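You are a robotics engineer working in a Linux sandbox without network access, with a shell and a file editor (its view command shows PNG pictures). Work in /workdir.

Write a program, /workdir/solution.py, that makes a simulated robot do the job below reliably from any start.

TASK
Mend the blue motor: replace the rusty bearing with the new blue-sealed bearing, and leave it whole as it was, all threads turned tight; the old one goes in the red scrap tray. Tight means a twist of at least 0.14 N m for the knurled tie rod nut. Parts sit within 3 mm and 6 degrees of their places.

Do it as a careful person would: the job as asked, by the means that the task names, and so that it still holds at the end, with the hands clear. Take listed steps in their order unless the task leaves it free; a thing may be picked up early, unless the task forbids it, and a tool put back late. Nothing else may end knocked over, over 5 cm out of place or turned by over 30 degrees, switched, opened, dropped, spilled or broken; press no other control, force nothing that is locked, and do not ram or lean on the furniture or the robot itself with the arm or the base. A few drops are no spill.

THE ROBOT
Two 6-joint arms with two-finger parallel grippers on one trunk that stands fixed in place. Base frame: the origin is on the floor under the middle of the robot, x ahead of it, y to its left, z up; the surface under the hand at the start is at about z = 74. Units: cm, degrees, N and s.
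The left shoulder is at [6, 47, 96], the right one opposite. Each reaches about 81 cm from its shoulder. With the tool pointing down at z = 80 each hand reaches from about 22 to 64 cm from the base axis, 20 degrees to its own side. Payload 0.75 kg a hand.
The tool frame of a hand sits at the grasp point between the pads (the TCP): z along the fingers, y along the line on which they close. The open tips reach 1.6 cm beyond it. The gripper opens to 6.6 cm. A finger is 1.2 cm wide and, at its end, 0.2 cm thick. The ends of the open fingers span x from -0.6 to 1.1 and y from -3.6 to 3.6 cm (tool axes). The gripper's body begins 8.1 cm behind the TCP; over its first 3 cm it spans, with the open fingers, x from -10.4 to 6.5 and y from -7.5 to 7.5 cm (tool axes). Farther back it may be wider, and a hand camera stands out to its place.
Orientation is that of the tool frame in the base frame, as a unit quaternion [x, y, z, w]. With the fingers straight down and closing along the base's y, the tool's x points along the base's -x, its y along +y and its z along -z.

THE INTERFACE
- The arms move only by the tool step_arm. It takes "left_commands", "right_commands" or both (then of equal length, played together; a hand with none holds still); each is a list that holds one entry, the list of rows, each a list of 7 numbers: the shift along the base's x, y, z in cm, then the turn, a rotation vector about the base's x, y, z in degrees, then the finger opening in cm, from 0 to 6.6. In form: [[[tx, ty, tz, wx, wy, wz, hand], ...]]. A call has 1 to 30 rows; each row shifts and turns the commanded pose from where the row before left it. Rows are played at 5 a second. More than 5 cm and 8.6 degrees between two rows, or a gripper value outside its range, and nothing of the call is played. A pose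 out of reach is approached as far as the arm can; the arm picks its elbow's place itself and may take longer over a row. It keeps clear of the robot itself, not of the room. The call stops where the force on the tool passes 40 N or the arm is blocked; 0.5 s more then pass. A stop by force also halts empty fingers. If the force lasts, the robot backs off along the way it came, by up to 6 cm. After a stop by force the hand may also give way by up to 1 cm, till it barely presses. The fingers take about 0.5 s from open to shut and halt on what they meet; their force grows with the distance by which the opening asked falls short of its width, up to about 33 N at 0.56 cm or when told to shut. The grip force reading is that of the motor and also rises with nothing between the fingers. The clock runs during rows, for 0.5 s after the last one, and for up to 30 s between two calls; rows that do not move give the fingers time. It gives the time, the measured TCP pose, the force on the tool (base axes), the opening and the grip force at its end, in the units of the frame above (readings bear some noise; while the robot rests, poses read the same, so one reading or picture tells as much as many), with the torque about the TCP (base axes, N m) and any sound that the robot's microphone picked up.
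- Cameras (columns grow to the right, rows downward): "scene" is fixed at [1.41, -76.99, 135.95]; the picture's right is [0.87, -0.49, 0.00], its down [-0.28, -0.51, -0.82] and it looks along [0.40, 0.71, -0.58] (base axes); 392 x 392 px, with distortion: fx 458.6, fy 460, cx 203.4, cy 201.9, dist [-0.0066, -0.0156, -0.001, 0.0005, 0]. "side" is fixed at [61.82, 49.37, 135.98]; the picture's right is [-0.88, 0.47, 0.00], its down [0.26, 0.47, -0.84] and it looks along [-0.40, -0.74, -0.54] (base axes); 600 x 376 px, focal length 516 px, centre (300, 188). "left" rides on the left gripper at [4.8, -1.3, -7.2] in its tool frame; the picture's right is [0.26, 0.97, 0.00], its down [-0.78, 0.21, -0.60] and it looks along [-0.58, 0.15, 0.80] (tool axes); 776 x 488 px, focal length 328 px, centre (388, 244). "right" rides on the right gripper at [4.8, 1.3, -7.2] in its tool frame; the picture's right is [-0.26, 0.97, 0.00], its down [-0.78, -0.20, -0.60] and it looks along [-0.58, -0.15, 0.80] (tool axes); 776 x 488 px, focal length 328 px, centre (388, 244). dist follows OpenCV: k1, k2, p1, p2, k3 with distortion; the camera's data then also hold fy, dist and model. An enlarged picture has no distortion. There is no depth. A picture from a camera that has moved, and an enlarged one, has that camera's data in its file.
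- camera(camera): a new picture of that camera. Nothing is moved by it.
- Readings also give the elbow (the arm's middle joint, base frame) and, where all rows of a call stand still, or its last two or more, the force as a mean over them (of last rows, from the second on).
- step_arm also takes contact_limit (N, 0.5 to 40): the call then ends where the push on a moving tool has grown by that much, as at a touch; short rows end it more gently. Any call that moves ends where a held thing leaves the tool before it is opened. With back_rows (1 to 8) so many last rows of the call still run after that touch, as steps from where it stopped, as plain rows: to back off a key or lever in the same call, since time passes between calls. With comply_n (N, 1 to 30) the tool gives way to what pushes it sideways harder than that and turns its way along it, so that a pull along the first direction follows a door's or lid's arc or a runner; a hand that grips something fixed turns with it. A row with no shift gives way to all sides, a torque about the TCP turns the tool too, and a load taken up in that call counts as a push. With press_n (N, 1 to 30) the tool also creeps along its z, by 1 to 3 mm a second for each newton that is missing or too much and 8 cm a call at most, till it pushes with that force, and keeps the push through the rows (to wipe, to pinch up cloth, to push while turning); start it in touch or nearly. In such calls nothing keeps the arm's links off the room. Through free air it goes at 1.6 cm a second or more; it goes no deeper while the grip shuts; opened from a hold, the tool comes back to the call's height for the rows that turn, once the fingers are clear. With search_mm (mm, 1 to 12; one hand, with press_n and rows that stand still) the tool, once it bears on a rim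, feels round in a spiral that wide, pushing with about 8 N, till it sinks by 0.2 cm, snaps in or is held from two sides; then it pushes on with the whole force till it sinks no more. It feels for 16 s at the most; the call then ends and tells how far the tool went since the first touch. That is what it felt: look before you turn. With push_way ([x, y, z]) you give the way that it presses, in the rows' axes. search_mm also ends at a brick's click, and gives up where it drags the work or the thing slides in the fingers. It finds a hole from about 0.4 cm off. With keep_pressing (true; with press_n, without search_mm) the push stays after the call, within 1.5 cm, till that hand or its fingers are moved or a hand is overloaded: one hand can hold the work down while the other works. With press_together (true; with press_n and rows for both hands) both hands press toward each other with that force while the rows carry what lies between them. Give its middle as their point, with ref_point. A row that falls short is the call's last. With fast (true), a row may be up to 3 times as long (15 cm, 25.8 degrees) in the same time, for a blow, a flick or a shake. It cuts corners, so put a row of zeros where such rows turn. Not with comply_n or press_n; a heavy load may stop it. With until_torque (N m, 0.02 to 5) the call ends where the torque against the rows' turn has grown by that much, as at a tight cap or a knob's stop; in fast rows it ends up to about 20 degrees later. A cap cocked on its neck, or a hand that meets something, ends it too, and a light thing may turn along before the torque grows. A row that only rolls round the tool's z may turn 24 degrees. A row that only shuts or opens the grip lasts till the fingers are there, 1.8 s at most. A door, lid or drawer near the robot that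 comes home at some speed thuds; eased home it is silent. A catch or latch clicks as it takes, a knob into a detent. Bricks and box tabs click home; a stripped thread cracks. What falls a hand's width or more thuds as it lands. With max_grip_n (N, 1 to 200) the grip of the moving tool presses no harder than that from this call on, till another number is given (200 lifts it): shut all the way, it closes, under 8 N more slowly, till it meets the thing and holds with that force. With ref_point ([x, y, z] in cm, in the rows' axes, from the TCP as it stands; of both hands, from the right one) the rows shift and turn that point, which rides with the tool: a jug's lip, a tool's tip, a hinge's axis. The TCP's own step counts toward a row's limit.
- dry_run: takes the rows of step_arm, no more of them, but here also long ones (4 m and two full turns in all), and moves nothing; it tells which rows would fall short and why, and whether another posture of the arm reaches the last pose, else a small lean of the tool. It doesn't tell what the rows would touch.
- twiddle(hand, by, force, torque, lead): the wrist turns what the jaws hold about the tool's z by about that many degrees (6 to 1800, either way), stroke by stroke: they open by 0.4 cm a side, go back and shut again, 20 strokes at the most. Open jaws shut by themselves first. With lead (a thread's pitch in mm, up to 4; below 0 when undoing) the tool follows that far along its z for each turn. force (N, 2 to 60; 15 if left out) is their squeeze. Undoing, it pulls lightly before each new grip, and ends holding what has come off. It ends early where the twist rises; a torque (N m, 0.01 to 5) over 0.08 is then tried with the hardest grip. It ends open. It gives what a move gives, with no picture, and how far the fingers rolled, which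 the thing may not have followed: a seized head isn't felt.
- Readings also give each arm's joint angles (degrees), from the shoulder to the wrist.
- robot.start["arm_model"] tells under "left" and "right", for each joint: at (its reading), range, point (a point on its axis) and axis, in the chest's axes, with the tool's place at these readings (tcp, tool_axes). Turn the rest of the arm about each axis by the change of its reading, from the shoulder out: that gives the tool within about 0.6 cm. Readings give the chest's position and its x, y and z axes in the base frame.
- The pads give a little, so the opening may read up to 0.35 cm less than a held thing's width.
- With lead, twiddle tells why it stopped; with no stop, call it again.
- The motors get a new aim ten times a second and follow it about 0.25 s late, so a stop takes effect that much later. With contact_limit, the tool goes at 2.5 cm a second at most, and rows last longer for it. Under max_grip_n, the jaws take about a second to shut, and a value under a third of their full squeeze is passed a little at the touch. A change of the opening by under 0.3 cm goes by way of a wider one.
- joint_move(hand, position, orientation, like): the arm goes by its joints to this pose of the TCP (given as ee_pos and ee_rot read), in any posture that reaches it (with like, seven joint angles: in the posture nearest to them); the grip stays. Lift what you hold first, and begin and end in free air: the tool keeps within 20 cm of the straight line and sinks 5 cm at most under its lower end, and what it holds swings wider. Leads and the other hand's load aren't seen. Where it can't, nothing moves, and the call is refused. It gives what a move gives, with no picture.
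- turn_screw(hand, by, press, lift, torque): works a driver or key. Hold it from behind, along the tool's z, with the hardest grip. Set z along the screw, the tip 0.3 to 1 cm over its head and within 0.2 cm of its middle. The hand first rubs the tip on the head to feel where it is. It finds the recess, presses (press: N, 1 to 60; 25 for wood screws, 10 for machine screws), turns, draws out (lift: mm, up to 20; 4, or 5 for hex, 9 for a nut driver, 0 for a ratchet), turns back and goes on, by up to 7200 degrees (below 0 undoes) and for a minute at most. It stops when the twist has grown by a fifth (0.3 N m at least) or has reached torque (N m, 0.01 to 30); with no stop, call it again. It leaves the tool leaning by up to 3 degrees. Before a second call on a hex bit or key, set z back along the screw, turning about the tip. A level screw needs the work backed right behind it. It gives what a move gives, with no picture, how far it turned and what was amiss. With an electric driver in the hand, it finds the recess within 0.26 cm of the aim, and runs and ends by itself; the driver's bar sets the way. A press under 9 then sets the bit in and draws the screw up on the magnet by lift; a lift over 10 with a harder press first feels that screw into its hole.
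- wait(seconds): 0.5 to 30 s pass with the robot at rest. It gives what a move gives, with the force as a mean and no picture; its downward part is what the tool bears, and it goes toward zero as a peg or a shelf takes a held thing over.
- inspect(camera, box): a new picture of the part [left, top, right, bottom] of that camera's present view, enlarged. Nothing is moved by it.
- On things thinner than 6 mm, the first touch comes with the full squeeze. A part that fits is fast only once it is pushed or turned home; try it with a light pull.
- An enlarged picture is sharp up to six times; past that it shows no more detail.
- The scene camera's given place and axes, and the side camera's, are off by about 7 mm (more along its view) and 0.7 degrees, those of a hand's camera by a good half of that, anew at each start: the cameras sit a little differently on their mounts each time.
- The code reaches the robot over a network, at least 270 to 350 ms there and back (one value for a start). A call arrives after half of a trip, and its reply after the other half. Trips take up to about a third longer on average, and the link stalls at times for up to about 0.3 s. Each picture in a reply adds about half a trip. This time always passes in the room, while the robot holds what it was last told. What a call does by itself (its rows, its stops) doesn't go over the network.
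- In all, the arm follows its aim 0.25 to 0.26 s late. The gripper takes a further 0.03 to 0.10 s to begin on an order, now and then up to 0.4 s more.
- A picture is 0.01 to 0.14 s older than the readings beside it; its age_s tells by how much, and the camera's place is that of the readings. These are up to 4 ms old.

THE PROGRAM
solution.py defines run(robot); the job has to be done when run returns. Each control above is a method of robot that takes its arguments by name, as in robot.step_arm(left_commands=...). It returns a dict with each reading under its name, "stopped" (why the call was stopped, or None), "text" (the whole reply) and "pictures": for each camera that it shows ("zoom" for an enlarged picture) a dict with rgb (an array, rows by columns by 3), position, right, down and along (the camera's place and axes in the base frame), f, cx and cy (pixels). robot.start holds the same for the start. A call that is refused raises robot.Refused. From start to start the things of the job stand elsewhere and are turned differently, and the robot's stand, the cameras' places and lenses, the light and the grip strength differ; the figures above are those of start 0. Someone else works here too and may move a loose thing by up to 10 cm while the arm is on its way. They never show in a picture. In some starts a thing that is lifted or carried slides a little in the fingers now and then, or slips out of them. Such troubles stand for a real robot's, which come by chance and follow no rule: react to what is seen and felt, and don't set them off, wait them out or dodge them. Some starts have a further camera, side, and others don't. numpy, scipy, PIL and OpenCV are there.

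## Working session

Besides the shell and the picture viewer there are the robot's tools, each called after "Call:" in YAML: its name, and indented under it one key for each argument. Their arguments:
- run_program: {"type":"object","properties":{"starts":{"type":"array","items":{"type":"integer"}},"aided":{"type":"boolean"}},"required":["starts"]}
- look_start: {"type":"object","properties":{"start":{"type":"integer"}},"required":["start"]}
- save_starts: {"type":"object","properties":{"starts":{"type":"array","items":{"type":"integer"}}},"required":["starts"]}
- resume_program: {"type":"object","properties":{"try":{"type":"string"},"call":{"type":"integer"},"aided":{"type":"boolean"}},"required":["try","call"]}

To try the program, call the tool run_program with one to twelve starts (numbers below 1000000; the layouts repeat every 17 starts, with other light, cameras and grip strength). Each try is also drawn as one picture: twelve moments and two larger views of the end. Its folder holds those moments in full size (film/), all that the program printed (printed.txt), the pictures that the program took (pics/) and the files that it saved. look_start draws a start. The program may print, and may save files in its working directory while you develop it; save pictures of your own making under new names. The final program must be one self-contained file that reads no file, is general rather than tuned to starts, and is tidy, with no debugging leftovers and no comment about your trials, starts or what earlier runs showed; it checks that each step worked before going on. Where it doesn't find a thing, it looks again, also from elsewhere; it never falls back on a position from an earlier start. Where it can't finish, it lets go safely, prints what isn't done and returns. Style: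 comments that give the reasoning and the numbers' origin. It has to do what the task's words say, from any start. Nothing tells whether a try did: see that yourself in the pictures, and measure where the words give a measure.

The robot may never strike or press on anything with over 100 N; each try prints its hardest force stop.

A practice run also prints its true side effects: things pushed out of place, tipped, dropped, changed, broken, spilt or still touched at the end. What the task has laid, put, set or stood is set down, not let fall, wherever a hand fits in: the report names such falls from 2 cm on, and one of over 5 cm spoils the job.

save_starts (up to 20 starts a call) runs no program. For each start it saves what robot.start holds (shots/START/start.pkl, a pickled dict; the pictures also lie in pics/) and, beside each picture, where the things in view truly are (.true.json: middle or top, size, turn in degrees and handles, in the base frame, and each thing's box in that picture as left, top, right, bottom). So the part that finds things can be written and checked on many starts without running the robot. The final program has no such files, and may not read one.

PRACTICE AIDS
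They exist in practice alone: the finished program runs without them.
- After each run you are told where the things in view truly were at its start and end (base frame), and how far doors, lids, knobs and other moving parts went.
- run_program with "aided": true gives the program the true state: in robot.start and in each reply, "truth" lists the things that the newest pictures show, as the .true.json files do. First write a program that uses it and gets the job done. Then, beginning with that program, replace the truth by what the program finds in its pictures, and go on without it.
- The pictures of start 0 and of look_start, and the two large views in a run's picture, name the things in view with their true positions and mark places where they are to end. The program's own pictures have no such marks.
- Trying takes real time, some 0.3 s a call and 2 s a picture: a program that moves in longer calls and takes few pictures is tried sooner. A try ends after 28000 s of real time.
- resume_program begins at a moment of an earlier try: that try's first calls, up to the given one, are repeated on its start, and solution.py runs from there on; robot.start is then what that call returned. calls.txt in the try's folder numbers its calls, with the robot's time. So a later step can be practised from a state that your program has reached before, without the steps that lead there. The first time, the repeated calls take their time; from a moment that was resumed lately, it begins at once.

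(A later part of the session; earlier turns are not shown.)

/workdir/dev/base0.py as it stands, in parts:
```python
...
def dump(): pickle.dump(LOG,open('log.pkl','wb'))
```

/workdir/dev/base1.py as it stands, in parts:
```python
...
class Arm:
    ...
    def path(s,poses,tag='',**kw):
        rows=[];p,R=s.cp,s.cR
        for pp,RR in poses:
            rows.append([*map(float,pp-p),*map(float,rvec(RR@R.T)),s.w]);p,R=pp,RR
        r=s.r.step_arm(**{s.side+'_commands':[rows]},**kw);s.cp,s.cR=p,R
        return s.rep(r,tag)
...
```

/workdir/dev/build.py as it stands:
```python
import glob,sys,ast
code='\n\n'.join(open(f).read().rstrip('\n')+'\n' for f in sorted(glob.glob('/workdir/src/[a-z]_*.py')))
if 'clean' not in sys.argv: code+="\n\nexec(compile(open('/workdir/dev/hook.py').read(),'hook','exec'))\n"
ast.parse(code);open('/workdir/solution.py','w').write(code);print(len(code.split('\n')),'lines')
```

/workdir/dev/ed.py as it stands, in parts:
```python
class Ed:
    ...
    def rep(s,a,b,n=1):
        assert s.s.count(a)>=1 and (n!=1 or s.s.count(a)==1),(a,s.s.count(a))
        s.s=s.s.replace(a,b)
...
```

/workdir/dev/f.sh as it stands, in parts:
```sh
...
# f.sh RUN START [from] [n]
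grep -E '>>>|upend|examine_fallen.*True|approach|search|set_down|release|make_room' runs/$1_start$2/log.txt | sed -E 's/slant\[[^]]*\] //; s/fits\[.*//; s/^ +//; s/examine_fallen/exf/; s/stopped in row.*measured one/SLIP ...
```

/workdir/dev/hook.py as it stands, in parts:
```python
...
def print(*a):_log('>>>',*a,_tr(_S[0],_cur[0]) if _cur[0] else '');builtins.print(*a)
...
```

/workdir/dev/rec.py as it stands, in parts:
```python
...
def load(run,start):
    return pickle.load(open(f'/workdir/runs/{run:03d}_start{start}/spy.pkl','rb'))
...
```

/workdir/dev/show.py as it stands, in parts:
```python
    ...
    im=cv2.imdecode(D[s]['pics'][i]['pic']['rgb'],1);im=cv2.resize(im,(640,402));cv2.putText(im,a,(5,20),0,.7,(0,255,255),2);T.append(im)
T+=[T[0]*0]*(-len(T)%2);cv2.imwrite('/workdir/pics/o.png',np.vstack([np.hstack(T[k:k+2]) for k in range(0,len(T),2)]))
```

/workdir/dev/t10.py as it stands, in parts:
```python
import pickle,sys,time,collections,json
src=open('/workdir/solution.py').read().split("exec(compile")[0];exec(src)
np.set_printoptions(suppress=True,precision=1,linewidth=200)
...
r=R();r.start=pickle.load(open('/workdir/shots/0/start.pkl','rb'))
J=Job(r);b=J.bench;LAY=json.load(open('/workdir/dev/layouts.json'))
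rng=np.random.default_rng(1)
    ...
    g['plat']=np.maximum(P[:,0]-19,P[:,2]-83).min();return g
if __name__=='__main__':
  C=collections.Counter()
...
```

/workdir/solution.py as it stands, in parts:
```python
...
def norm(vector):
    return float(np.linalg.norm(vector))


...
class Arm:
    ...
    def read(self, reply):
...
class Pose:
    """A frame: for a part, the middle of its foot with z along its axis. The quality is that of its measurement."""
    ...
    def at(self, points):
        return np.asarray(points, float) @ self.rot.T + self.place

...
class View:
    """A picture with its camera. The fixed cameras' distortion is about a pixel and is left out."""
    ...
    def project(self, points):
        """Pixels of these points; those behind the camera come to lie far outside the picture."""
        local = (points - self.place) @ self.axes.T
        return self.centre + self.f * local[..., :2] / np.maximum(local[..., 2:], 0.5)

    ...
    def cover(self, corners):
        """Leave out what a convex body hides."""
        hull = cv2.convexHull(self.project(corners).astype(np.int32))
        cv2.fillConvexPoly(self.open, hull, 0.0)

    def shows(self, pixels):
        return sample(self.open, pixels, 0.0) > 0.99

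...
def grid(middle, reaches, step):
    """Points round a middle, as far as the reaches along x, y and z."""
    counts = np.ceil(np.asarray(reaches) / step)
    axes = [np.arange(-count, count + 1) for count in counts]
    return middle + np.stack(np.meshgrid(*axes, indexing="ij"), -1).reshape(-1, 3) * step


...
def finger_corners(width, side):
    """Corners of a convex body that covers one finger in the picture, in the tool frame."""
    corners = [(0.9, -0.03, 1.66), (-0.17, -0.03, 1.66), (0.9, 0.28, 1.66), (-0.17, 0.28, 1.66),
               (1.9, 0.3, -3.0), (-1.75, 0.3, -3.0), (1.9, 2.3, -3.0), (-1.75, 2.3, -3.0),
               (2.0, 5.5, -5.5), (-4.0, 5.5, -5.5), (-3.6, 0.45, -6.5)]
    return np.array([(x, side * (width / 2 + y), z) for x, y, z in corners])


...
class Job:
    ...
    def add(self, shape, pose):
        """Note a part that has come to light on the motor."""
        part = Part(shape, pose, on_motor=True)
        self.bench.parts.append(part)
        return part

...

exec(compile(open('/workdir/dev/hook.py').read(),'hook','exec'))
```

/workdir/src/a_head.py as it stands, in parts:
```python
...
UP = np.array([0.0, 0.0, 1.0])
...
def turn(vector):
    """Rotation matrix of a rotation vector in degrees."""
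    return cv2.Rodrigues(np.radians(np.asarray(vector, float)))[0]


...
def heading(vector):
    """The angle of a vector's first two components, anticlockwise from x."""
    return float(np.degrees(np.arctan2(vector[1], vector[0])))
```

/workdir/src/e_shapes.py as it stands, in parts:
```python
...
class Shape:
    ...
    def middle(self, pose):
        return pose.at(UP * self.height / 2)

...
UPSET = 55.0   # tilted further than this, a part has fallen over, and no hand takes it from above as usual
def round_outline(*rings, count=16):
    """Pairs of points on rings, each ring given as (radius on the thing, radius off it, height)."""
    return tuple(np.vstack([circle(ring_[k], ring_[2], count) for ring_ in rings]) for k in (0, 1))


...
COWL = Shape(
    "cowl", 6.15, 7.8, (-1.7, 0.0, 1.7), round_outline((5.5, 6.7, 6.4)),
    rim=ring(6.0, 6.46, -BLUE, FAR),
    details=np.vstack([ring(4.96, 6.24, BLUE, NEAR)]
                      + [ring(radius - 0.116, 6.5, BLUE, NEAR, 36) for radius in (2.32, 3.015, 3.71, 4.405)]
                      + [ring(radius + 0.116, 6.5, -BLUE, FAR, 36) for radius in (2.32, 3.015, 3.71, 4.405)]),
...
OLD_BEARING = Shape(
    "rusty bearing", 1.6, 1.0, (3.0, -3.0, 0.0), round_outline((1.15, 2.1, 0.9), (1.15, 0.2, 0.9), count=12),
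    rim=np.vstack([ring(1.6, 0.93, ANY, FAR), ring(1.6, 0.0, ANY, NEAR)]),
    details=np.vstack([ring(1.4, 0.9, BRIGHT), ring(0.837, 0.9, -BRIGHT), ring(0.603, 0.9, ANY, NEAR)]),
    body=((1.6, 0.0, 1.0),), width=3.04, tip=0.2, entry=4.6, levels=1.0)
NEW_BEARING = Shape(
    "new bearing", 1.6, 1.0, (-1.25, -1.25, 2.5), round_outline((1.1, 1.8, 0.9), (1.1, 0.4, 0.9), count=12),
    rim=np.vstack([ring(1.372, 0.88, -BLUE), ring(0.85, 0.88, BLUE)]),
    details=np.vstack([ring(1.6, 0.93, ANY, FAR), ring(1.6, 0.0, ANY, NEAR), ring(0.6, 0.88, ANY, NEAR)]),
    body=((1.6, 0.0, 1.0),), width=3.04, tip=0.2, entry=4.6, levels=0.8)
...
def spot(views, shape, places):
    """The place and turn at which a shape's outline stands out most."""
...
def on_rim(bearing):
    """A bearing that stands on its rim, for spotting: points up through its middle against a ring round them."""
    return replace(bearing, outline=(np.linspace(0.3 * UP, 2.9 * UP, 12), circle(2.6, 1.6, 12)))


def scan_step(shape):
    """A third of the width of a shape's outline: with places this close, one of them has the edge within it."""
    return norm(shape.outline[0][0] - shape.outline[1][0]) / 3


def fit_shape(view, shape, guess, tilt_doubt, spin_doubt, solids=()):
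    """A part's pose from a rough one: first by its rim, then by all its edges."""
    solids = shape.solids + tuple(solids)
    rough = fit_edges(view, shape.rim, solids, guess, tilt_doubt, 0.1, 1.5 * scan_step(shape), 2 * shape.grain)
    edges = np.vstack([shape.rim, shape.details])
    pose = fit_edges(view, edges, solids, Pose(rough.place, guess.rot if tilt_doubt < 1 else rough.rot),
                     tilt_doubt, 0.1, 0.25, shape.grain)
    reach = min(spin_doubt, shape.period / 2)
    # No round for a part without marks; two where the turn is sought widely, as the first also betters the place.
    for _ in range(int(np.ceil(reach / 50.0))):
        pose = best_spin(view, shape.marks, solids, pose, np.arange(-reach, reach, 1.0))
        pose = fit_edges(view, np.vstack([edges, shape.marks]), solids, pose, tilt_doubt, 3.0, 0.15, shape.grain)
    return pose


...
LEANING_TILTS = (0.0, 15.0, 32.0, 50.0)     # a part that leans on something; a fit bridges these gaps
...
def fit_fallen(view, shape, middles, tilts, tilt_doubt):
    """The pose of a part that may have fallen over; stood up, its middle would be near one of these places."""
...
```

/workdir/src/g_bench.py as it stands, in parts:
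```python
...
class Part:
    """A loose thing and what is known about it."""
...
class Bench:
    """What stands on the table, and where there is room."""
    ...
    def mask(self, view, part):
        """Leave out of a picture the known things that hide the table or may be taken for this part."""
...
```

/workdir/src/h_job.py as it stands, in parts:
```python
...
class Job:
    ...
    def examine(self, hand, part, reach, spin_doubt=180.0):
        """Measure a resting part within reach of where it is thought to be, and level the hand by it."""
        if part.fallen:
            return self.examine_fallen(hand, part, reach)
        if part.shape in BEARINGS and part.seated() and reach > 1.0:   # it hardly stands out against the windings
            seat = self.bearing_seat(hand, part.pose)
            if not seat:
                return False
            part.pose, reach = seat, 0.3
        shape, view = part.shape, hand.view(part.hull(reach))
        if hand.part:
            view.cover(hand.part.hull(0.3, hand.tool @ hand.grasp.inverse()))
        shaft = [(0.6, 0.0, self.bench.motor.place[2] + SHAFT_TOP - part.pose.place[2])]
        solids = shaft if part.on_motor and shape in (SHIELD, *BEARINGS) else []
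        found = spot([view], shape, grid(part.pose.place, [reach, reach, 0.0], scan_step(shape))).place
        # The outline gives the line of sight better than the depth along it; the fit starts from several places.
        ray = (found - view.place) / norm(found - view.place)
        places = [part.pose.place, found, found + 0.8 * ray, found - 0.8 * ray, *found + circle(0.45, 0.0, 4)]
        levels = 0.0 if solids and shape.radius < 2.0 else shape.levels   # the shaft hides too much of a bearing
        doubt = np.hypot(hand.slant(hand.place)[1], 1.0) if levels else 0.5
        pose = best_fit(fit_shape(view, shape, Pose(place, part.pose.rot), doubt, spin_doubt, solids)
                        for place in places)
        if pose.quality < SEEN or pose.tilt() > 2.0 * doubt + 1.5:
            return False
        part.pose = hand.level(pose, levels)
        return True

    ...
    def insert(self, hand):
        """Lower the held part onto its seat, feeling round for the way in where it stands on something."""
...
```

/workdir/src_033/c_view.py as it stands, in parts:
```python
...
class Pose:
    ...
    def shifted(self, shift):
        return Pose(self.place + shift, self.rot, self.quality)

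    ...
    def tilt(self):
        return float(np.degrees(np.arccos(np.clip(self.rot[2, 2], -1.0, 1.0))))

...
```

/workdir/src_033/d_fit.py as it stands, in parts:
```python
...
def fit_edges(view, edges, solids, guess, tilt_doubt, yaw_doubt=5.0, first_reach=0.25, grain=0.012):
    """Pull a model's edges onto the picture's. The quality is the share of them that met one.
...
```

Call:
run_program:
  starts: [0,1,2,3,4,5]
  aided: true

```text
start 0: the program ran to its end; ended at 8567 s after 4360 calls; force stops 0; side effects: none; picture: runs/036_start0/film.png
truly, at the start (base frame, cm): blue-sealed bearing middle [46.6, -11.8, 74.5], turned -38.0 degrees; end shield middle [37.0, 0.0, 85.0], turned -90.0 degrees; cream fan middle [37.0, 0.0, 88.3], turned -90.0 degrees; blue fan cowl middle [37.0, 0.0, 87.5], turned -90.0 degrees; scrap top [32.5, -24.0, 74.4], turned 73.0 degrees; red scrap tray middle [32.5, -24.0, 75.5], turned 73.0 degrees; leaflet middle [64.3, -22.3, 87.3], turned -95.0 degrees
truly, at the end (base frame, cm): blue-sealed bearing middle [47.8, -6.7, 75.6], turned -173.0 degrees; cream fan middle [37.0, 0.0, 88.3], turned -90.0 degrees; blue fan cowl middle [37.0, 0.0, 87.5], turned -88.0 degrees; scrap top [32.5, -24.0, 74.4], turned 73.0 degrees; red scrap tray middle [32.5, -24.0, 75.5], turned 73.0 degrees; leaflet middle [64.3, -22.3, 87.3], turned -95.0 degrees
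Trying to lay the new bearing: the new bearing could not be taken
Trying to lay the new bearing: the new bearing could not be taken
Trying to lay the new bearing: the new bearing could not be taken
Trying to lay the new bearing: the new bearing could not be taken
Trying to lay the new bearing: the new bearing could not be taken
Trying to lay the new bearing: the new bearing could not be taken
Giving up: can't lay the new bearing
Not done: remove the cowl, remove the fan, remove the nut, remove the nut, remove the end shield, scrap the rusty bearing, fit the new bearing, fit the end shield, fit the nut, fit the nut, fit the fan, fit the cowl, lay the new bearing.

start 1: the program ran to its end; ended at 1678 s after 890 calls; force stops 0; side effects: none; picture: runs/036_start1/film.png
truly, at the start (base frame, cm): blue-sealed bearing middle [41.8, -0.6, 74.5], turned 129.0 degrees; knurled tie rod nut middle [42.0, 19.5, 85.6], turned -90.0 degrees; knurled tie rod nut middle [42.0, 10.5, 85.6], turned -90.0 degrees; cream fan middle [42.0, 15.0, 88.3], turned -90.0 degrees; blue fan cowl middle [42.0, 15.0, 87.5], turned -90.0 degrees; scrap top [35.5, -13.6, 74.4], turned -121.0 degrees; red scrap tray middle [35.5, -13.6, 75.5], turned -121.0 degrees
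truly, at the end (base frame, cm): blue-sealed bearing middle [29.6, -3.9, 75.6], turned -122.0 degrees; cream fan middle [42.0, 15.0, 88.3], turned -90.0 degrees; blue fan cowl middle [42.0, 15.0, 87.5], turned -90.0 degrees; scrap top [35.5, -13.6, 74.4], turned -121.0 degrees; red scrap tray middle [35.5, -13.6, 75.5], turned -121.0 degrees
Trying to lay the new bearing: the new bearing is nowhere to be seen
Trying to lay the new bearing: the new bearing is nowhere to be seen
Trying to lay the new bearing: the new bearing is nowhere to be seen
Trying to lay the new bearing: the new bearing is nowhere to be seen
Trying to lay the new bearing: the new bearing is nowhere to be seen
Trying to lay the new bearing: the new bearing is nowhere to be seen
Giving up: can't lay the new bearing
Not done: remove the cowl, remove the fan, remove the nut, remove the nut, remove the end shield, scrap the rusty bearing, fit the new bearing, fit the end shield, fit the nut, fit the nut, fit the fan, fit the cowl, lay the new bearing.

start 2: the program ran to its end; ended at 5634 s after 2943 calls; force stops 0; side effects: none; picture: runs/036_start2/film.png
truly, at the start (base frame, cm): blue-sealed bearing middle [38.3, 0.1, 74.5], turned 3.0 degrees; end shield middle [37.0, 15.0, 85.0], turned -90.0 degrees; knurled tie rod nut middle [37.0, 19.5, 85.6], turned -90.0 degrees; knurled tie rod nut middle [37.0, 10.5, 85.6], turned -90.0 degrees; cream fan middle [37.0, 15.0, 88.3], turned -90.0 degrees; blue fan cowl middle [37.0, 15.0, 87.5], turned -90.0 degrees; scrap top [33.8, -16.3, 74.4], turned -65.0 degrees; red scrap tray middle [33.8, -16.3, 75.5], turned -65.0 degrees
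truly, at the end (base frame, cm): blue-sealed bearing middle [42.9, -9.5, 75.6], turned -122.0 degrees; knurled tie rod nut middle [37.0, 10.5, 85.6], turned -90.0 degrees; cream fan middle [37.0, 15.0, 88.3], turned -90.0 degrees; blue fan cowl middle [37.0, 15.0, 87.5], turned -90.0 degrees; scrap top [33.8, -16.3, 74.4], turned -65.0 degrees; red scrap tray middle [33.8, -16.3, 75.5], turned -65.0 degrees
Trying to lay the new bearing: the new bearing could not be taken
Trying to lay the new bearing: the new bearing could not be taken
Trying to lay the new bearing: the new bearing could not be taken
Trying to lay the new bearing: the new bearing could not be taken
Trying to lay the new bearing: the new bearing could not be taken
Trying to lay the new bearing: the new bearing could not be taken
Giving up: can't lay the new bearing
Not done: remove the cowl, remove the fan, remove the nut, remove the nut, remove the end shield, scrap the rusty bearing, fit the new bearing, fit the end shield, fit the nut, fit the nut, fit the fan, fit the cowl, lay the new bearing.

start 3: the program ran to its end; ended at 1422 s after 771 calls; force stops 0; side effects: none; picture: runs/036_start3/film.png
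truly, at the start (base frame, cm): blue-sealed bearing middle [28.6, -4.4, 74.5], turned -165.0 degrees; cream fan middle [42.0, 0.0, 88.3], turned -90.0 degrees; blue fan cowl middle [42.0, 0.0, 87.5], turned -90.0 degrees; scrap top [32.2, -21.1, 74.4], turned -104.0 degrees; red scrap tray middle [32.2, -21.1, 75.5], turned -104.0 degrees
truly, at the end (base frame, cm): blue-sealed bearing middle [42.4, 18.2, 74.5], turned -131.0 degrees; cream fan middle [42.0, 0.0, 88.3], turned -90.0 degrees; blue fan cowl middle [42.0, 0.0, 87.5], turned -90.0 degrees; scrap top [32.2, -21.1, 74.4], turned -104.0 degrees; red scrap tray middle [32.2, -21.1, 75.5], turned -104.0 degrees
Trying to lay the new bearing: the new bearing could not be taken
Trying to lay the new bearing: the new bearing could not be taken
Not done: remove the cowl, remove the fan, remove the nut, remove the nut, remove the end shield, scrap the rusty bearing, fit the new bearing, fit the end shield, fit the nut, fit the nut, fit the fan, fit the cowl.

start 4: the program ran to its end; ended at 2064 s after 1088 calls; force stops 0; side effects: none; picture: runs/036_start4/film.png
truly, at the start (base frame, cm): blue-sealed bearing middle [36.7, -2.2, 74.5], turned -157.0 degrees; cream fan middle [47.0, 10.0, 88.3], turned -90.0 degrees; blue fan cowl middle [47.0, 10.0, 87.5], turned -90.0 degrees; scrap top [50.3, -20.9, 74.4], turned -116.0 degrees; red scrap tray middle [50.3, -20.9, 75.5], turned -116.0 degrees
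truly, at the end (base frame, cm): blue-sealed bearing middle [37.5, -12.7, 75.6], turned -118.0 degrees; cream fan middle [47.0, 10.0, 88.3], turned -90.0 degrees; blue fan cowl middle [47.0, 10.0, 87.5], turned -90.0 degrees; scrap top [50.3, -20.9, 74.4], turned -116.0 degrees; red scrap tray middle [50.3, -20.9, 75.5], turned -116.0 degrees
Trying to lay the new bearing: the new bearing is nowhere to be seen
Trying to lay the new bearing: the new bearing is nowhere to be seen
Trying to lay the new bearing: the new bearing is nowhere to be seen
Trying to lay the new bearing: the new bearing is nowhere to be seen
Trying to lay the new bearing: the new bearing is nowhere to be seen
Trying to lay the new bearing: the new bearing is nowhere to be seen
Giving up: can't lay the new bearing
Not done: remove the cowl, remove the fan, remove the nut, remove the nut, remove the end shield, scrap the rusty bearing, fit the new bearing, fit the end shield, fit the nut, fit the nut, fit the fan, fit the cowl, lay the new bearing.

start 5: the program ran to its end; ended at 4325 s after 2144 calls; force stops 0; side effects: none; picture: runs/036_start5/film.png
truly, at the start (base frame, cm): blue-sealed bearing middle [30.8, -3.1, 74.5], turned 103.0 degrees; end shield middle [37.0, 10.0, 85.0], turned -90.0 degrees; knurled tie rod nut middle [37.0, 14.5, 85.6], turned -90.0 degrees; knurled tie rod nut middle [37.0, 5.5, 85.6], turned -90.0 degrees; cream fan middle [37.0, 10.0, 88.3], turned -90.0 degrees; blue fan cowl middle [37.0, 10.0, 87.5], turned -90.0 degrees; scrap top [33.7, -24.9, 74.4], turned -69.0 degrees; red scrap tray middle [33.7, -24.9, 75.5], turned -69.0 degrees; leaflet middle [65.5, -3.4, 87.3], turned -80.0 degrees
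truly, at the end (base frame, cm): blue-sealed bearing middle [46.7, -6.9, 75.6], turned -168.0 degrees; end shield middle [37.0, 10.0, 85.0], turned -90.0 degrees; cream fan middle [37.0, 10.0, 88.3], turned -90.0 degrees; blue fan cowl middle [37.0, 10.0, 87.5], turned -90.0 degrees; scrap top [33.7, -24.9, 74.4], turned -69.0 degrees; red scrap tray middle [33.7, -24.9, 75.5], turned -69.0 degrees
Trying to lay the new bearing: the new bearing could not be taken
Trying to lay the new bearing: the new bearing could not be taken
Trying to lay the new bearing: the new bearing could not be taken
Trying to lay the new bearing: the new bearing could not be taken
Trying to lay the new bearing: the new bearing could not be taken
Trying to lay the new bearing: the new bearing could not be taken
Giving up: can't lay the new bearing
Not done: remove the cowl, remove the fan, remove the nut, remove the nut, remove the end shield, scrap the rusty bearing, fit the new bearing, fit the end shield, fit the nut, fit the nut, fit the fan, fit the cowl, lay the new bearing.
```

```bash
cd /workdir; ls -la runs/036_start*/spy.pkl | awk '{print $5/1e6,$9}'; df -h /workdir | tail -1; for s in 0 1 3 4; do echo "== $s"; grep -E '>>>|upend|sighting new|examine_fallen|approach' runs/036_start$s/log.txt | sed -E 's/slant\[[^]]*\] //; s/^ +//; s/examine_fallen/exf/; s/new bearing//' | awk '/STOOD/{f=1} f' | cut -c1-150 | head -16; done
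```

```text
187.421 runs/036_start0/spy.pkl
37.2962 runs/036_start1/spy.pkl
117.558 runs/036_start2/spy.pkl
27.9836 runs/036_start3/spy.pkl
39.7838 runs/036_start4/spy.pkl
96.6465 runs/036_start5/spy.pkl
/dev/vda        252G  8.1G   74G  10% /
== 0
>>> STOOD  ([47.8, -6.7, 75.6], 90)
[47 t97] sighting  -> [47.3  -0.47 74.03] y0.0 t0.0 q0.75 
[48 t97] exf  -> False  T[47.8, -6.7, 75.6] y-173.0 t90 pic12 fits[0.1, 0.16, 0.09, 0.14, 0.12, 0.14, 0.12, 0.14, 0.13, 0.13, 0.19, 0.19, 0.17, 0.15, 
[51 t104] sighting  -> [45.9   5.83 74.03] y0.0 t0.0 q0.93 
[52 t104] exf  -> False  T[47.8, -6.7, 75.6] y-173.0 t90 pic14 fits[0.06, 0.05, 0.08, 0.07, 0.09, 0.08, 0.07, 0.08, 0.1, 0.1, 0.09, 0.08, 0.22, 0.23, 
[55 t110] sighting  -> [ 54.3  -40.13  74.03] y0.0 t0.0 q0.51 
[56 t110] exf  -> False  T[47.8, -6.7, 75.6] y-173.0 t90 pic16 fits[0.35, 0.41, 0.38, 0.4, 0.36, 0.36, 0.34, 0.35, 0.33, 0.33, 0.27, 0.3, 0.27, 0.24, 
[60 t123] sighting  -> [48.    0.47 74.03] y0.0 t0.0 q0.82 
[61 t123] exf  -> False  T[47.8, -6.7, 75.6] y-173.0 t90 pic18 fits[0.07, 0.1, 0.12, 0.12, 0.1, 0.1, 0.1, 0.14, 0.1, 0.11, 0.1, 0.12, 0.11, 0.12, 0.1,
[64 t129] sighting  -> None 
[67 t134] sighting  -> [46.13 -5.13 74.03] y0.0 t0.0 q1.08 
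[68 t134] exf  -> False  T[47.8, -6.7, 75.6] y-173.0 t90 pic21 fits[0.13, 0.08, 0.12, 0.12, 0.14, 0.12, 0.12, 0.11, 0.12, 0.08, 0.11, 0.12, 0.26, 0.58
[72 t146] sighting  -> [47.07  1.17 74.03] y0.0 t0.0 q0.89 
[73 t146] exf  -> False  T[47.8, -6.7, 75.6] y-173.0 t90 pic23 fits[0.12, 0.14, 0.17, 0.13, 0.15, 0.13, 0.13, 0.14, 0.14, 0.14, 0.18, 0.17, 0.19, 0.18
[76 t152] sighting  -> [48.23 -7.47 74.03] y0.0 t0.0 q0.74 
[77 t152] exf  -> False  T[47.8, -6.7, 75.6] y-173.0 t90 pic25 fits[0.18, 0.18, 0.6, 0.51, 0.2, 0.62, 0.49, 0.48, 0.48, 0.49, 0.19, 0.22, 0.49, 0.49, 
== 1
>>> STOOD  ([29.6, -3.9, 75.6], 90)
[48 t99] sighting  -> None 
[51 t104] sighting  -> None 
[54 t109] sighting  -> None 
[58 t120] sighting  -> [56.63 16.1  73.98] y0.0 t0.0 q0.83 
[59 t120] exf  -> False  T[29.6, -3.9, 75.6] y-122.0 t90 pic15 fits[0.14, 0.16, 0.15, 0.24, 0.17, 0.2, 0.18, 0.18, 0.23, 0.16, 0.18, 0.17, 0.15, 0.15,
[62 t126] sighting  -> [30.73 -3.03 73.98] y0.0 t0.0 q0.49 
[63 t126] exf  -> False  T[29.6, -3.9, 75.6] y-122.0 t90 pic17 fits[0.13, 0.14, 0.14, 0.16, 0.11, 0.14, 0.1, 0.14, 0.15, 0.16, 0.13, 0.13, 0.1, 0.13, 
[66 t133] sighting  -> [ 59.67 -39.43  73.98] y0.0 t0.0 q0.49 
[67 t133] exf  -> False  T[29.6, -3.9, 75.6] y-122.0 t90 pic19 fits[0.26, 0.25, 0.3, 0.31, 0.33, 0.35, 0.29, 0.36, 0.32, 0.31, 0.32, 0.31, 0.33, 0.35,
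[71 t144] sighting  -> None 
[74 t149] sighting  -> None 
[77 t154] sighting  -> None 
[80 t160] sighting  -> None 
[83 t164] sighting  -> [53.37 13.77 73.98] y0.0 t0.0 q0.71 
[84 t164] exf  -> False  T[29.6, -3.9, 75.6] y-122.0 t90 pic25 fits[0.13, 0.1, 0.14, 0.13, 0.13, 0.1, 0.12, 0.08, 0.11, 0.12, 0.12, 0.13, 0.13, 0.12, 
== 3
>>> STOOD  ([51.6, 28.6, 75.6], 90)
[112 t207] sighting  -> [51.03 -0.23 74.28] y0.0 t0.0 q0.68 
[113 t207] exf  -> False  T[51.6, 28.6, 75.6] y-29.0 t90 pic21 fits[0.05, 0.05, 0.07, 0.1, 0.07, 0.08, 0.08, 0.07, 0.11, 0.12, 0.08, 0.07, 0.1, 0.08, 
[116 t213] sighting  -> [45.43 79.8  74.28] y0.0 t0.0 q0.49 
[117 t213] exf  -> False  T[51.6, 28.6, 75.6] y-29.0 t90 pic23 fits[0.15, 0.16, 0.2, 0.23, 0.14, 0.17, 0.23, 0.21, 0.15, 0.17, 0.21, 0.21, 0.23, 0.24,
[120 t220] sighting  -> [51.27 30.1  74.28] y0.0 t0.0 q0.53 
[121 t220] exf  -> False  T[51.6, 28.6, 75.6] y-29.0 t90 pic25 fits[0.16, 0.16, 0.16, 0.16, 0.08, 0.11, 0.14, 0.16, 0.17, 0.14, 0.11, 0.11, 0.11, 0.09
[124 t226] sighting  -> [51.03  0.7  74.28] y0.0 t0.0 q0.63 
[125 t226] exf  -> False  T[51.6, 28.6, 75.6] y-29.0 t90 pic27 fits[0.07, 0.06, 0.1, 0.1, 0.1, 0.09, 0.09, 0.12, 0.08, 0.1, 0.05, 0.05, 0.13, 0.13, 0.
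[128 t232] sighting  -> [50.8  28.93 74.28] y0.0 t0.0 q0.63 
[129 t232] exf  -> True [51.22 27.96 74.61] y-18.0 t66.6 q0.64 T[51.6, 28.6, 75.6] y-29.0 t90 pic29 fits[0.07, 0.08, 0.16, 0.17, 0.08, 0.08, 0.06, 0.0
[129 t232] upend []
[133 t243] exf  -> True [51.71 28.39 76.02] y-30.6 t91.0 q0.80 T[51.6, 28.6, 75.6] y-29.0 t90 pic30 fits[0.62, 0.59, 0.56, 0.57, 0.59, 0.6, 0.56, 0.55
[133 t243] approach  -> False 
[133 t243] upend []
[137 t250] exf  -> True [52.11 28.59 75.43] y3.0 t42.6 q0.68 T[51.6, 28.6, 75.6] y-29.0 t90 pic31 fits[0.48, 0.64, 0.49, 0.63, 0.29, 0.61, 0.29, 0.31,
== 4
>>> STOOD  ([37.5, -12.7, 75.6], 90)
[82 t157] sighting  -> None 
[85 t161] sighting  -> [ 38.2  -11.67  74.  ] y0.0 t0.0 q0.48 
[86 t161] exf  -> False  T[37.5, -12.7, 75.6] y-118.0 t90 pic17 fits[0.17, 0.16, 0.14, 0.16, 0.14, 0.15, 0.11, 0.1, 0.13, 0.12, 0.17, 0.18, 0.17, 0.16
[89 t168] sighting  -> None 
[92 t173] sighting  -> None 
[95 t178] sighting  -> None 
[98 t184] sighting  -> None 
[101 t189] sighting  -> None 
[104 t194] sighting  -> [57.33 19.83 74.  ] y0.0 t0.0 q0.84 
[105 t194] exf  -> False  T[37.5, -12.7, 75.6] y-118.0 t90 pic24 fits[0.11, 0.09, 0.11, 0.11, 0.12, 0.13, 0.12, 0.14, 0.11, 0.08, 0.09, 0.1, 0.29, 0.3
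[108 t201] sighting  -> [ 37.5  -13.53  74.  ] y0.0 t0.0 q0.48 
[109 t201] exf  -> False  T[37.5, -12.7, 75.6] y-118.0 t90 pic26 fits[0.2, 0.17, 0.21, 0.2, 0.21, 0.18, 0.21, 0.2, 0.19, 0.19, 0.23, 0.23, 0.14, 0.13,
[113 t213] sighting  -> [ 35.63 -12.13  74.  ] y0.0 t0.0 q0.47 
[114 t213] exf  -> False  T[37.5, -12.7, 75.6] y-118.0 t90 pic28 fits[0.14, 0.14, 0.17, 0.15, 0.13, 0.13, 0.17, 0.15, 0.15, 0.13, 0.05, 0.07, 0.07, 0.
[117 t219] sighting  -> None 
```

```bash
cd /workdir && cat > dev/rimdata.py <<'EOF'
import pickle,sys
exec(open('/workdir/solution.py').read().split("exec(compile")[0])
out=[]
for run,s,key,name in [('036',k,'sealed','new bearing') for k in range(6)]+[('035',155,'rusty','rusty bearing')]:
    D=pickle.load(open(f'/workdir/runs/{run}_start{s}/spy.pkl','rb'));first={};n=0;seen=set()
    for f in D['fits']:first.setdefault(f['pic'],f)
    for i,f in first.items():
        p=D['pics'][i];T=[t for t in p['truth'] if key in t['name']]
        if not T or T[0]['tilt']<80 or f['shape']!=name:continue
        cam=Pose(*f['camera']);k=tuple((cam.place/1.5).round())+tuple((cam.rot[:,2]*5).round())+(tuple(np.round(T[0]['centre'])),)
        if k in seen:continue
        seen.add(k);prev=D['pics'][i-1]
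        wide=prev['pic'] if prev['n']==p['n']-1 and abs(prev['pic']['f']-328)<25 else None
        out.append(dict(s=s,i=i,pic=p['pic'],wide=wide,cam=f['camera'],tool=f['tool'],width=f['width'],t=T[0],name=name,guess=f['guess'],truth=p['truth']));n+=1
    print(s,n);del D
pickle.dump(out,open('/tmp/rims.pkl','wb'))
EOF
python3 dev/rimdata.py; cat > dev/r1.py <<'EOF'
import pickle,sys,time
exec(open('/workdir/solution.py').read().split("exec(compile")[0])
np.set_printoptions(suppress=True,precision=2,linewidth=200)
DATA=pickle.load(open('/tmp/rims.pkl','rb'))
def mk(d,key='pic'):
    p=dict(d[key]);p['rgb']=cv2.imdecode(p['rgb'],1)[...,::-1];v=View(p,Pose(*d['cam']))
    for k in(-1,1):v.cover(Pose(*d['tool']).at(finger_corners(d['width'],k)))
    return v
def vis(d):
    v=mk(d);c=np.array(d['t']['centre']);return v if v.shows(v.project(c+grid(0.,np.ones(3),1.)*1.6)).all() else None
def crop(v,c,W=210,R=3.):
    c0=v.project(c);r=R*v.f/((c-v.place)@v.axes[2]);S=W/(2*r)
    A=np.array([[S,0,W/2-S*(c0[0]-.5)],[0,S,W/2-S*(c0[1]-.5)]]);return cv2.warpAffine(np.clip(v.rgb[...,::-1]*1.3,0,255).astype(np.uint8),A,(W,W),flags=cv2.INTER_CUBIC),lambda px:(px-c0)*S+W/2
def sheet(T,n=6):
    T+=[T[0]*0]*(-len(T)%n);cv2.imwrite('/workdir/pics/o.png',np.vstack([np.hstack(T[k:k+n]) for k in range(0,len(T),n)]))
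if __name__=='__main__':
    T=[];ok=[d for d in DATA if vis(d)];print(len(ok),len(DATA))
    for d in ok[::max(1,len(ok)//24)][:24]:
        im,_=crop(vis(d),np.array(d['t']['centre']));cv2.putText(im,'%d:%d %.0f'%(d['s'],d['i'],norm(d['cam'][0]-d['t']['centre'])),(3,14),0,.5,(0,255,255),1);T.append(im)
    sheet(T)
EOF
python3 dev/r1.py
```

```text
0 49
1 22
2 54
3 42
4 24
5 33
155 12
95 236
```

View /workdir/pics/o.png

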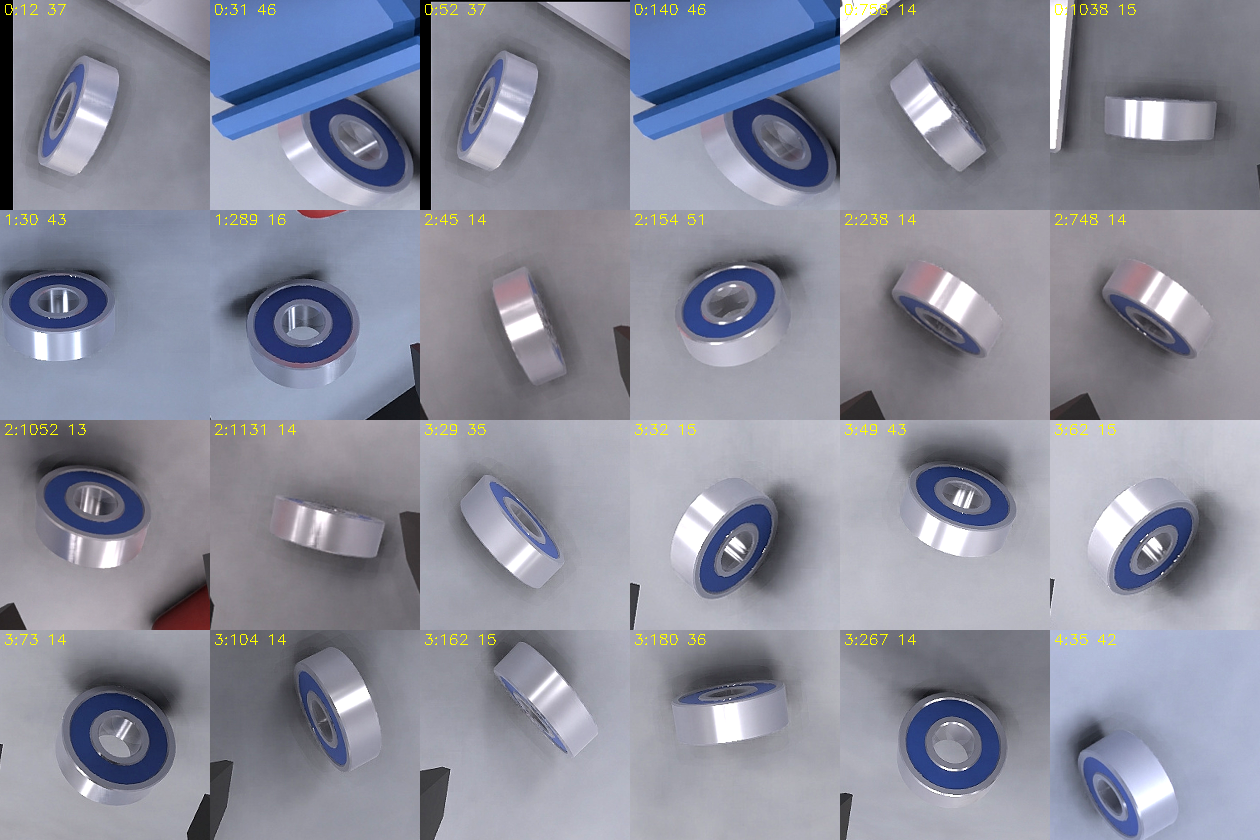

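```bash
cd /workdir && python3 - <<'EOF'
import sys
sys.path.insert(0,'/workdir/dev')
from ed import Ed
with Ed('src/e_shapes.py') as e:
    e.rep("""    rough = fit_edges(view, shape.rim, solids, guess, tilt_doubt, 0.1, 1.5 * scan_step(shape), 2 * shape.grain)
""","""    yaw_doubt = 12.0 if guess.tilt() > UPSET else 0.1   # round edges show the yaw only of a part on its side
    rough = fit_edges(view, shape.rim, solids, guess, tilt_doubt, yaw_doubt, 1.5 * scan_step(shape), 2 * shape.grain)
""")
    e.rep("""                     tilt_doubt, 0.1, 0.25, shape.grain)
""","""                     tilt_doubt, yaw_doubt, 0.25, shape.grain)
""")
EOF
python3 dev/build.py; cat > dev/r2.py <<'EOF'
exec(open('/workdir/dev/r1.py').read().split("if __name__")[0])
SH={'new bearing':NEW_BEARING,'rusty bearing':OLD_BEARING}
def axis(t):
    a=np.radians(t['yaw']+90);return np.array([np.cos(a),np.sin(a),0])
rows=[]
for d in DATA:
    v=vis(d)
    if not v:continue
    shape=SH[d['name']];c=np.array(d['t']['centre']);ray=(v.place-c)/norm(v.place-c)
    M=grid(np.r_[c[:2],74.5]+[.7,-.7,0],[2,2,.5],scan_step(shape))
    a=fit_fallen(v,shape,M,(0.,90.),3.);b=fit_fallen(v,shape,M,LEANING_TILTS,10.)
    face=np.degrees(np.arcsin(abs(a.rot[:,2]@ray)))
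    rows.append((face,'%d:%d d%.0f face%.0f | q%.2f t%.0f err%s ax%.0f y%.0f | q%.2f t%.0f'%(d['s'],d['i'],norm(v.place-c),face,a.quality,a.tilt(),(shape.middle(a)-c).round(1),heading(a.rot[:,2]),d['t']['yaw'],b.quality,b.tilt())))
for r in sorted(rows)[::2]:print(r[1])
EOF
time python3 dev/r2.py
```

```text
1819 lines
0:1038 d15 face1 | q0.41 t92 err[-0.4 -0.3  1. ] ax94 y-173 | q0.11 t39
5:125 d13 face4 | q0.33 t89 err[0.1 1.  0.2] ax-81 y-168 | q0.16 t45
5:284 d13 face5 | q0.31 t91 err[-0.3  0.   0.4] ax101 y-168 | q0.13 t42
2:270 d14 face6 | q0.30 t89 err[-0.7  0.6  0.8] ax-34 y-122 | q0.14 t41
2:1131 d14 face7 | q0.39 t91 err[ 0.1  0.3 -0.2] ax144 y-122 | q0.15 t27
0:758 d14 face7 | q0.28 t91 err[-0.   0.4 -0.7] ax-82 y-173 | q0.19 t53
0:859 d15 face8 | q0.41 t87 err[ 0.2  0.4 -0.7] ax-86 y-173 | q0.20 t32
2:190 d14 face8 | q0.54 t93 err[0.1 0.4 0.5] ax142 y-122 | q0.18 t21
2:155 d14 face9 | q0.43 t91 err[ 0.2  0.4 -0.1] ax143 y-122 | q0.16 t41
3:180 d36 face9 | q0.53 t91 err[ 0.3  0.6 -0.4] ax61 y-29 | q0.20 t49
155:97 d35 face10 | q0.17 t90 err[-0.5 -1.4  0.7] ax-48 y-87 | q0.18 t37
2:63 d14 face10 | q0.53 t89 err[ 0.7  0.  -0.7] ax145 y-122 | q0.18 t39
0:977 d15 face10 | q0.43 t90 err[ 0.3 -0.3 -0.1] ax95 y-173 | q0.21 t45
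1:17 d36 face11 | q0.55 t89 err[ 0.7 -0.1 -0.2] ax145 y-122 | q0.42 t68
3:59 d36 face11 | q0.61 t90 err[-0.1 -0.2 -0.9] ax62 y-29 | q0.65 t67
3:29 d35 face12 | q0.65 t90 err[-0.2 -0.2 -1.1] ax62 y-29 | q0.66 t66
2:238 d14 face12 | q0.60 t91 err[ 0.   0.4 -0.7] ax-35 y-122 | q0.58 t67
5:49 d35 face13 | q0.61 t91 err[ 0.1  0.  -1.1] ax-77 y-168 | q0.52 t65
5:82 d35 face13 | q0.61 t91 err[ 0.1  0.1 -1.1] ax-77 y-168 | q0.54 t64
2:493 d14 face13 | q0.54 t89 err[ 0.6 -0.  -0.7] ax145 y-122 | q0.49 t67
3:104 d14 face14 | q0.59 t91 err[ 0.1  0.8 -0.2] ax-117 y-29 | q0.60 t63
3:87 d15 face14 | q0.62 t88 err[ 0.1  0.4 -0.1] ax63 y-29 | q0.58 t63
4:35 d42 face17 | q0.62 t91 err[-1.5 -1.  -1. ] ax149 y-118 | q0.22 t52
5:701 d13 face18 | q0.65 t92 err[ 0.   0.1 -0.2] ax-77 y-168 | q0.56 t56
5:381 d14 face18 | q0.60 t88 err[ 0.1 -0.2 -0.4] ax104 y-168 | q0.58 t59
5:26 d13 face19 | q0.68 t88 err[-0.  -0.4 -0.4] ax103 y-168 | q0.61 t53
3:33 d14 face20 | q0.67 t88 err[-0.1  0.4 -0.1] ax64 y-29 | q0.54 t55
3:65 d14 face21 | q0.65 t91 err[ 0.4  1.1 -0. ] ax-117 y-29 | q0.53 t56
3:175 d14 face23 | q0.66 t88 err[-0.   0.4  0. ] ax64 y-29 | q0.54 t55
3:174 d15 face27 | q0.69 t89 err[0.8 0.8 0.5] ax-121 y-29 | q0.69 t45
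3:64 d15 face28 | q0.67 t91 err[0.4 0.1 0.5] ax61 y-29 | q0.68 t91
0:21 d40 face29 | q0.56 t88 err[ 0.8  0.7 -0.7] ax-80 y-173 | q0.53 t31
3:62 d15 face30 | q0.72 t91 err[0.4 0.2 0.6] ax61 y-29 | q0.65 t41
3:116 d15 face32 | q0.79 t91 err[0.4 0.1 0.5] ax62 y-29 | q0.70 t39
5:41 d43 face34 | q0.69 t90 err[-0.7 -0.2 -0.1] ax101 y-168 | q0.57 t26
3:32 d15 face34 | q0.73 t91 err[0.8 0.8 0.5] ax-117 y-29 | q0.64 t41
2:1052 d13 face36 | q0.71 t88 err[ 0.3  0.2 -0.3] ax-37 y-122 | q0.55 t22
4:226 d13 face39 | q0.69 t12 err[ 0.5 -0.3 -0.4] ax158 y-118 | q0.70 t12
0:31 d46 face39 | q0.49 t91 err[ 1.3 -0.1 -0.2] ax100 y-173 | q0.49 t9
4:142 d50 face41 | q0.54 t91 err[ 1.3  0.4 -0.1] ax151 y-118 | q0.47 t31
4:46 d51 face41 | q0.57 t91 err[1.3 0.1 0. ] ax150 y-118 | q0.50 t30
0:140 d46 face43 | q0.52 t92 err[ 1.2  0.8 -0.2] ax-80 y-173 | q0.50 t11
0:44 d54 face45 | q0.29 t85 err[ 0.8 -3.1 -0. ] ax-54 y-173 | q0.29 t19
1:50 d56 face50 | q0.61 t91 err[ 3.1  0.9 -0.1] ax144 y-122 | q0.49 t24
1:289 d16 face52 | q0.60 t93 err[0.6 0.1 0.1] ax146 y-122 | q0.56 t26
4:76 d13 face56 | q0.75 t91 err[-1.2 -1.2  0.3] ax146 y-118 | q0.57 t30
3:31 d15 face62 | q0.81 t92 err[0.5 0.2 0.5] ax61 y-29 | q0.66 t44
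2:815 d14 face77 | q0.13 t2 err[ 0.7  0.6 -1.7] ax63 y-122 | q0.16 t34
real	1m28.936s
user	1m27.951s
sys	0m0.470s
```

```bash
cd /workdir && cat > dev/r3.py <<'EOF'
exec(open('/workdir/dev/r1.py').read().split("if __name__")[0])
import json
LAY=json.load(open('/workdir/dev/layouts.json'))
SH={'new bearing':NEW_BEARING,'rusty bearing':OLD_BEARING}
def face(shape):
    f=Pose([0,.5,1.6],turn([90,0,0]));return replace(shape,outline=tuple(f.at(p) for p in shape.outline),spins=tuple(range(0,360,30)))
def face2(shape):
    f=Pose([0,.5,1.6],turn([90,0,0]));return replace(shape,outline=tuple(f.at(p) for p in round_outline((1.1,2.4,.9),count=12)),spins=tuple(range(0,360,30)))
rows=[];tt=np.zeros(3)
for d in DATA[::2]:
    if d['wide'] is None:continue
    v=mk(d,'wide');c=np.array(d['t']['centre']);shape=SH[d['name']];L=LAY[str(d['s']%17)]
    b=Bench();b.motor=Pose([*L[:2],74]);b.leaflet=Pose([*L[2:4],74],turn(UP*L[4]));b.tray.pose=Pose([*L[5:7],74],turn(UP*L[7]))
    if d['s']<17:b.parts.append(Part(COWL,b.motor.shifted(UP*9.6),True))
    v=b.mask(v,b.new);P=grid(np.array([48.,0,74]),[30,85,0],scan_step(shape));P=P[np.linalg.norm((P-v.place)[:,:2],axis=1)<55]
    near=np.linalg.norm((P-c)[:,:2],axis=1)<3.5;show=v.shows(v.project(c+grid(0.,np.ones(3),1.)*1.6)).all()
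    a=np.radians(d['t']['yaw']+90);ray=(v.place-c)/norm(v.place-c);fa=np.degrees(np.arcsin(abs(ray@[np.cos(a),np.sin(a),0])))
    r=[]
    for k,s in enumerate((on_rim(shape),face(shape),face2(shape))):
        t=time.time();p=spot([v],s,P[near]) if near.any() else Pose(c,quality=0);q=spot([v],s,P[~near]);tt[k]+=time.time()-t
        r.append('%.2f/%.2f e%.1f'%(p.quality,q.quality,norm((p.place-c)[:2])))
    if show:rows.append((fa,'%d:%d d%.0f face%.0f '%(d['s'],d['i'],norm(v.place-c),fa)+' | '.join(r)))
for r in sorted(rows):print(r[1])
print(tt)
EOF
time python3 dev/r3.py
```

```text
3:35 d34 face2 0.09/0.71 e1.3 | 0.04/0.38 e0.3 | 0.05/0.73 e1.1
3:23 d35 face3 0.14/0.42 e1.2 | 0.04/0.27 e0.7 | 0.06/0.84 e2.0
2:242 d34 face4 0.10/0.88 e2.0 | 0.07/0.48 e1.6 | 0.06/0.77 e1.6
2:67 d35 face5 0.09/0.91 e1.0 | 0.05/0.49 e1.0 | 0.06/0.77 e2.2
2:1114 d35 face6 0.12/0.53 e0.9 | 0.06/0.19 e0.6 | 0.06/0.46 e1.7
2:48 d35 face7 0.18/0.92 e1.0 | 0.08/0.51 e1.5 | 0.09/0.79 e3.3
2:495 d36 face7 0.12/0.57 e1.2 | 0.06/0.30 e0.4 | 0.07/0.63 e0.8
5:415 d35 face7 0.15/0.63 e1.5 | 0.12/0.32 e0.1 | 0.12/0.77 e2.2
5:28 d35 face7 0.14/0.59 e1.1 | 0.10/0.32 e0.8 | 0.11/0.64 e2.2
1:294 d36 face8 0.41/0.35 e1.3 | 0.19/0.22 e0.8 | 0.26/0.44 e1.3
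3:40 d35 face9 0.50/0.68 e1.2 | 0.29/0.39 e0.3 | 0.39/0.67 e0.5
3:27 d35 face9 0.55/0.66 e0.7 | 0.28/0.38 e0.5 | 0.41/0.69 e0.5
2:131 d35 face10 0.41/0.90 e1.3 | 0.15/0.40 e0.8 | 0.24/0.79 e3.3
2:17 d35 face10 0.45/0.97 e2.5 | 0.17/0.39 e2.1 | 0.24/0.78 e2.1
1:17 d36 face12 0.50/0.11 e1.4 | 0.26/0.28 e0.9 | 0.37/0.23 e0.4
0:52 d37 face13 0.40/0.89 e1.3 | 0.25/0.41 e1.0 | 0.31/0.77 e1.0
0:732 d36 face13 0.55/0.96 e1.0 | 0.33/0.41 e1.6 | 0.43/0.79 e1.6
0:1200 d36 face14 0.50/0.99 e1.1 | 0.28/0.41 e0.9 | 0.39/0.78 e0.7
5:49 d35 face14 0.46/0.16 e1.5 | 0.23/0.06 e0.8 | 0.24/0.12 e1.3
0:12 d37 face15 0.50/0.78 e1.0 | 0.32/0.41 e1.6 | 0.43/0.77 e1.6
4:243 d41 face16 0.52/0.25 e1.5 | 0.45/0.30 e1.7 | 0.56/0.36 e1.7
4:35 d42 face16 0.52/0.25 e1.5 | 0.48/0.30 e1.4 | 0.58/0.36 e1.4
0:40 d47 face18 0.34/0.90 e2.2 | 0.30/0.46 e2.0 | 0.42/0.80 e2.0
0:106 d39 face25 0.74/0.87 e1.1 | 0.72/0.43 e1.9 | 0.79/0.77 e1.9
4:24 d39 face26 0.66/0.86 e0.6 | 0.67/0.39 e0.6 | 0.73/0.73 e0.6
0:25 d40 face29 0.74/0.24 e2.4 | 0.74/0.26 e1.8 | 0.81/0.31 e1.8
2:22 d45 face29 0.39/0.58 e3.5 | 0.31/0.59 e3.5 | 0.46/0.66 e3.5
2:61 d45 face29 0.42/0.56 e3.3 | 0.36/0.53 e3.5 | 0.49/0.62 e3.5
155:125 d43 face30 1.06/0.85 e1.9 | 0.45/0.47 e2.5 | 1.03/0.69 e2.2
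0:21 d40 face31 1.08/1.01 e2.3 | 0.74/0.36 e1.0 | 0.71/0.70 e2.3
5:21 d42 face31 0.77/0.14 e1.6 | 0.72/0.07 e0.6 | 0.84/0.11 e0.6
5:41 d43 face34 0.82/0.78 e0.6 | 0.92/0.40 e0.8 | 0.97/0.68 e0.8
2:44 d51 face43 0.72/0.09 e0.9 | 0.82/0.05 e0.8 | 0.86/0.11 e0.8
0:49 d58 face53 0.67/0.83 e2.6 | 0.80/0.76 e3.0 | 0.86/0.82 e3.0
[ 11.58 260.   131.45]
real	6m45.214s
user	9m59.186s
sys	1m15.139s
```

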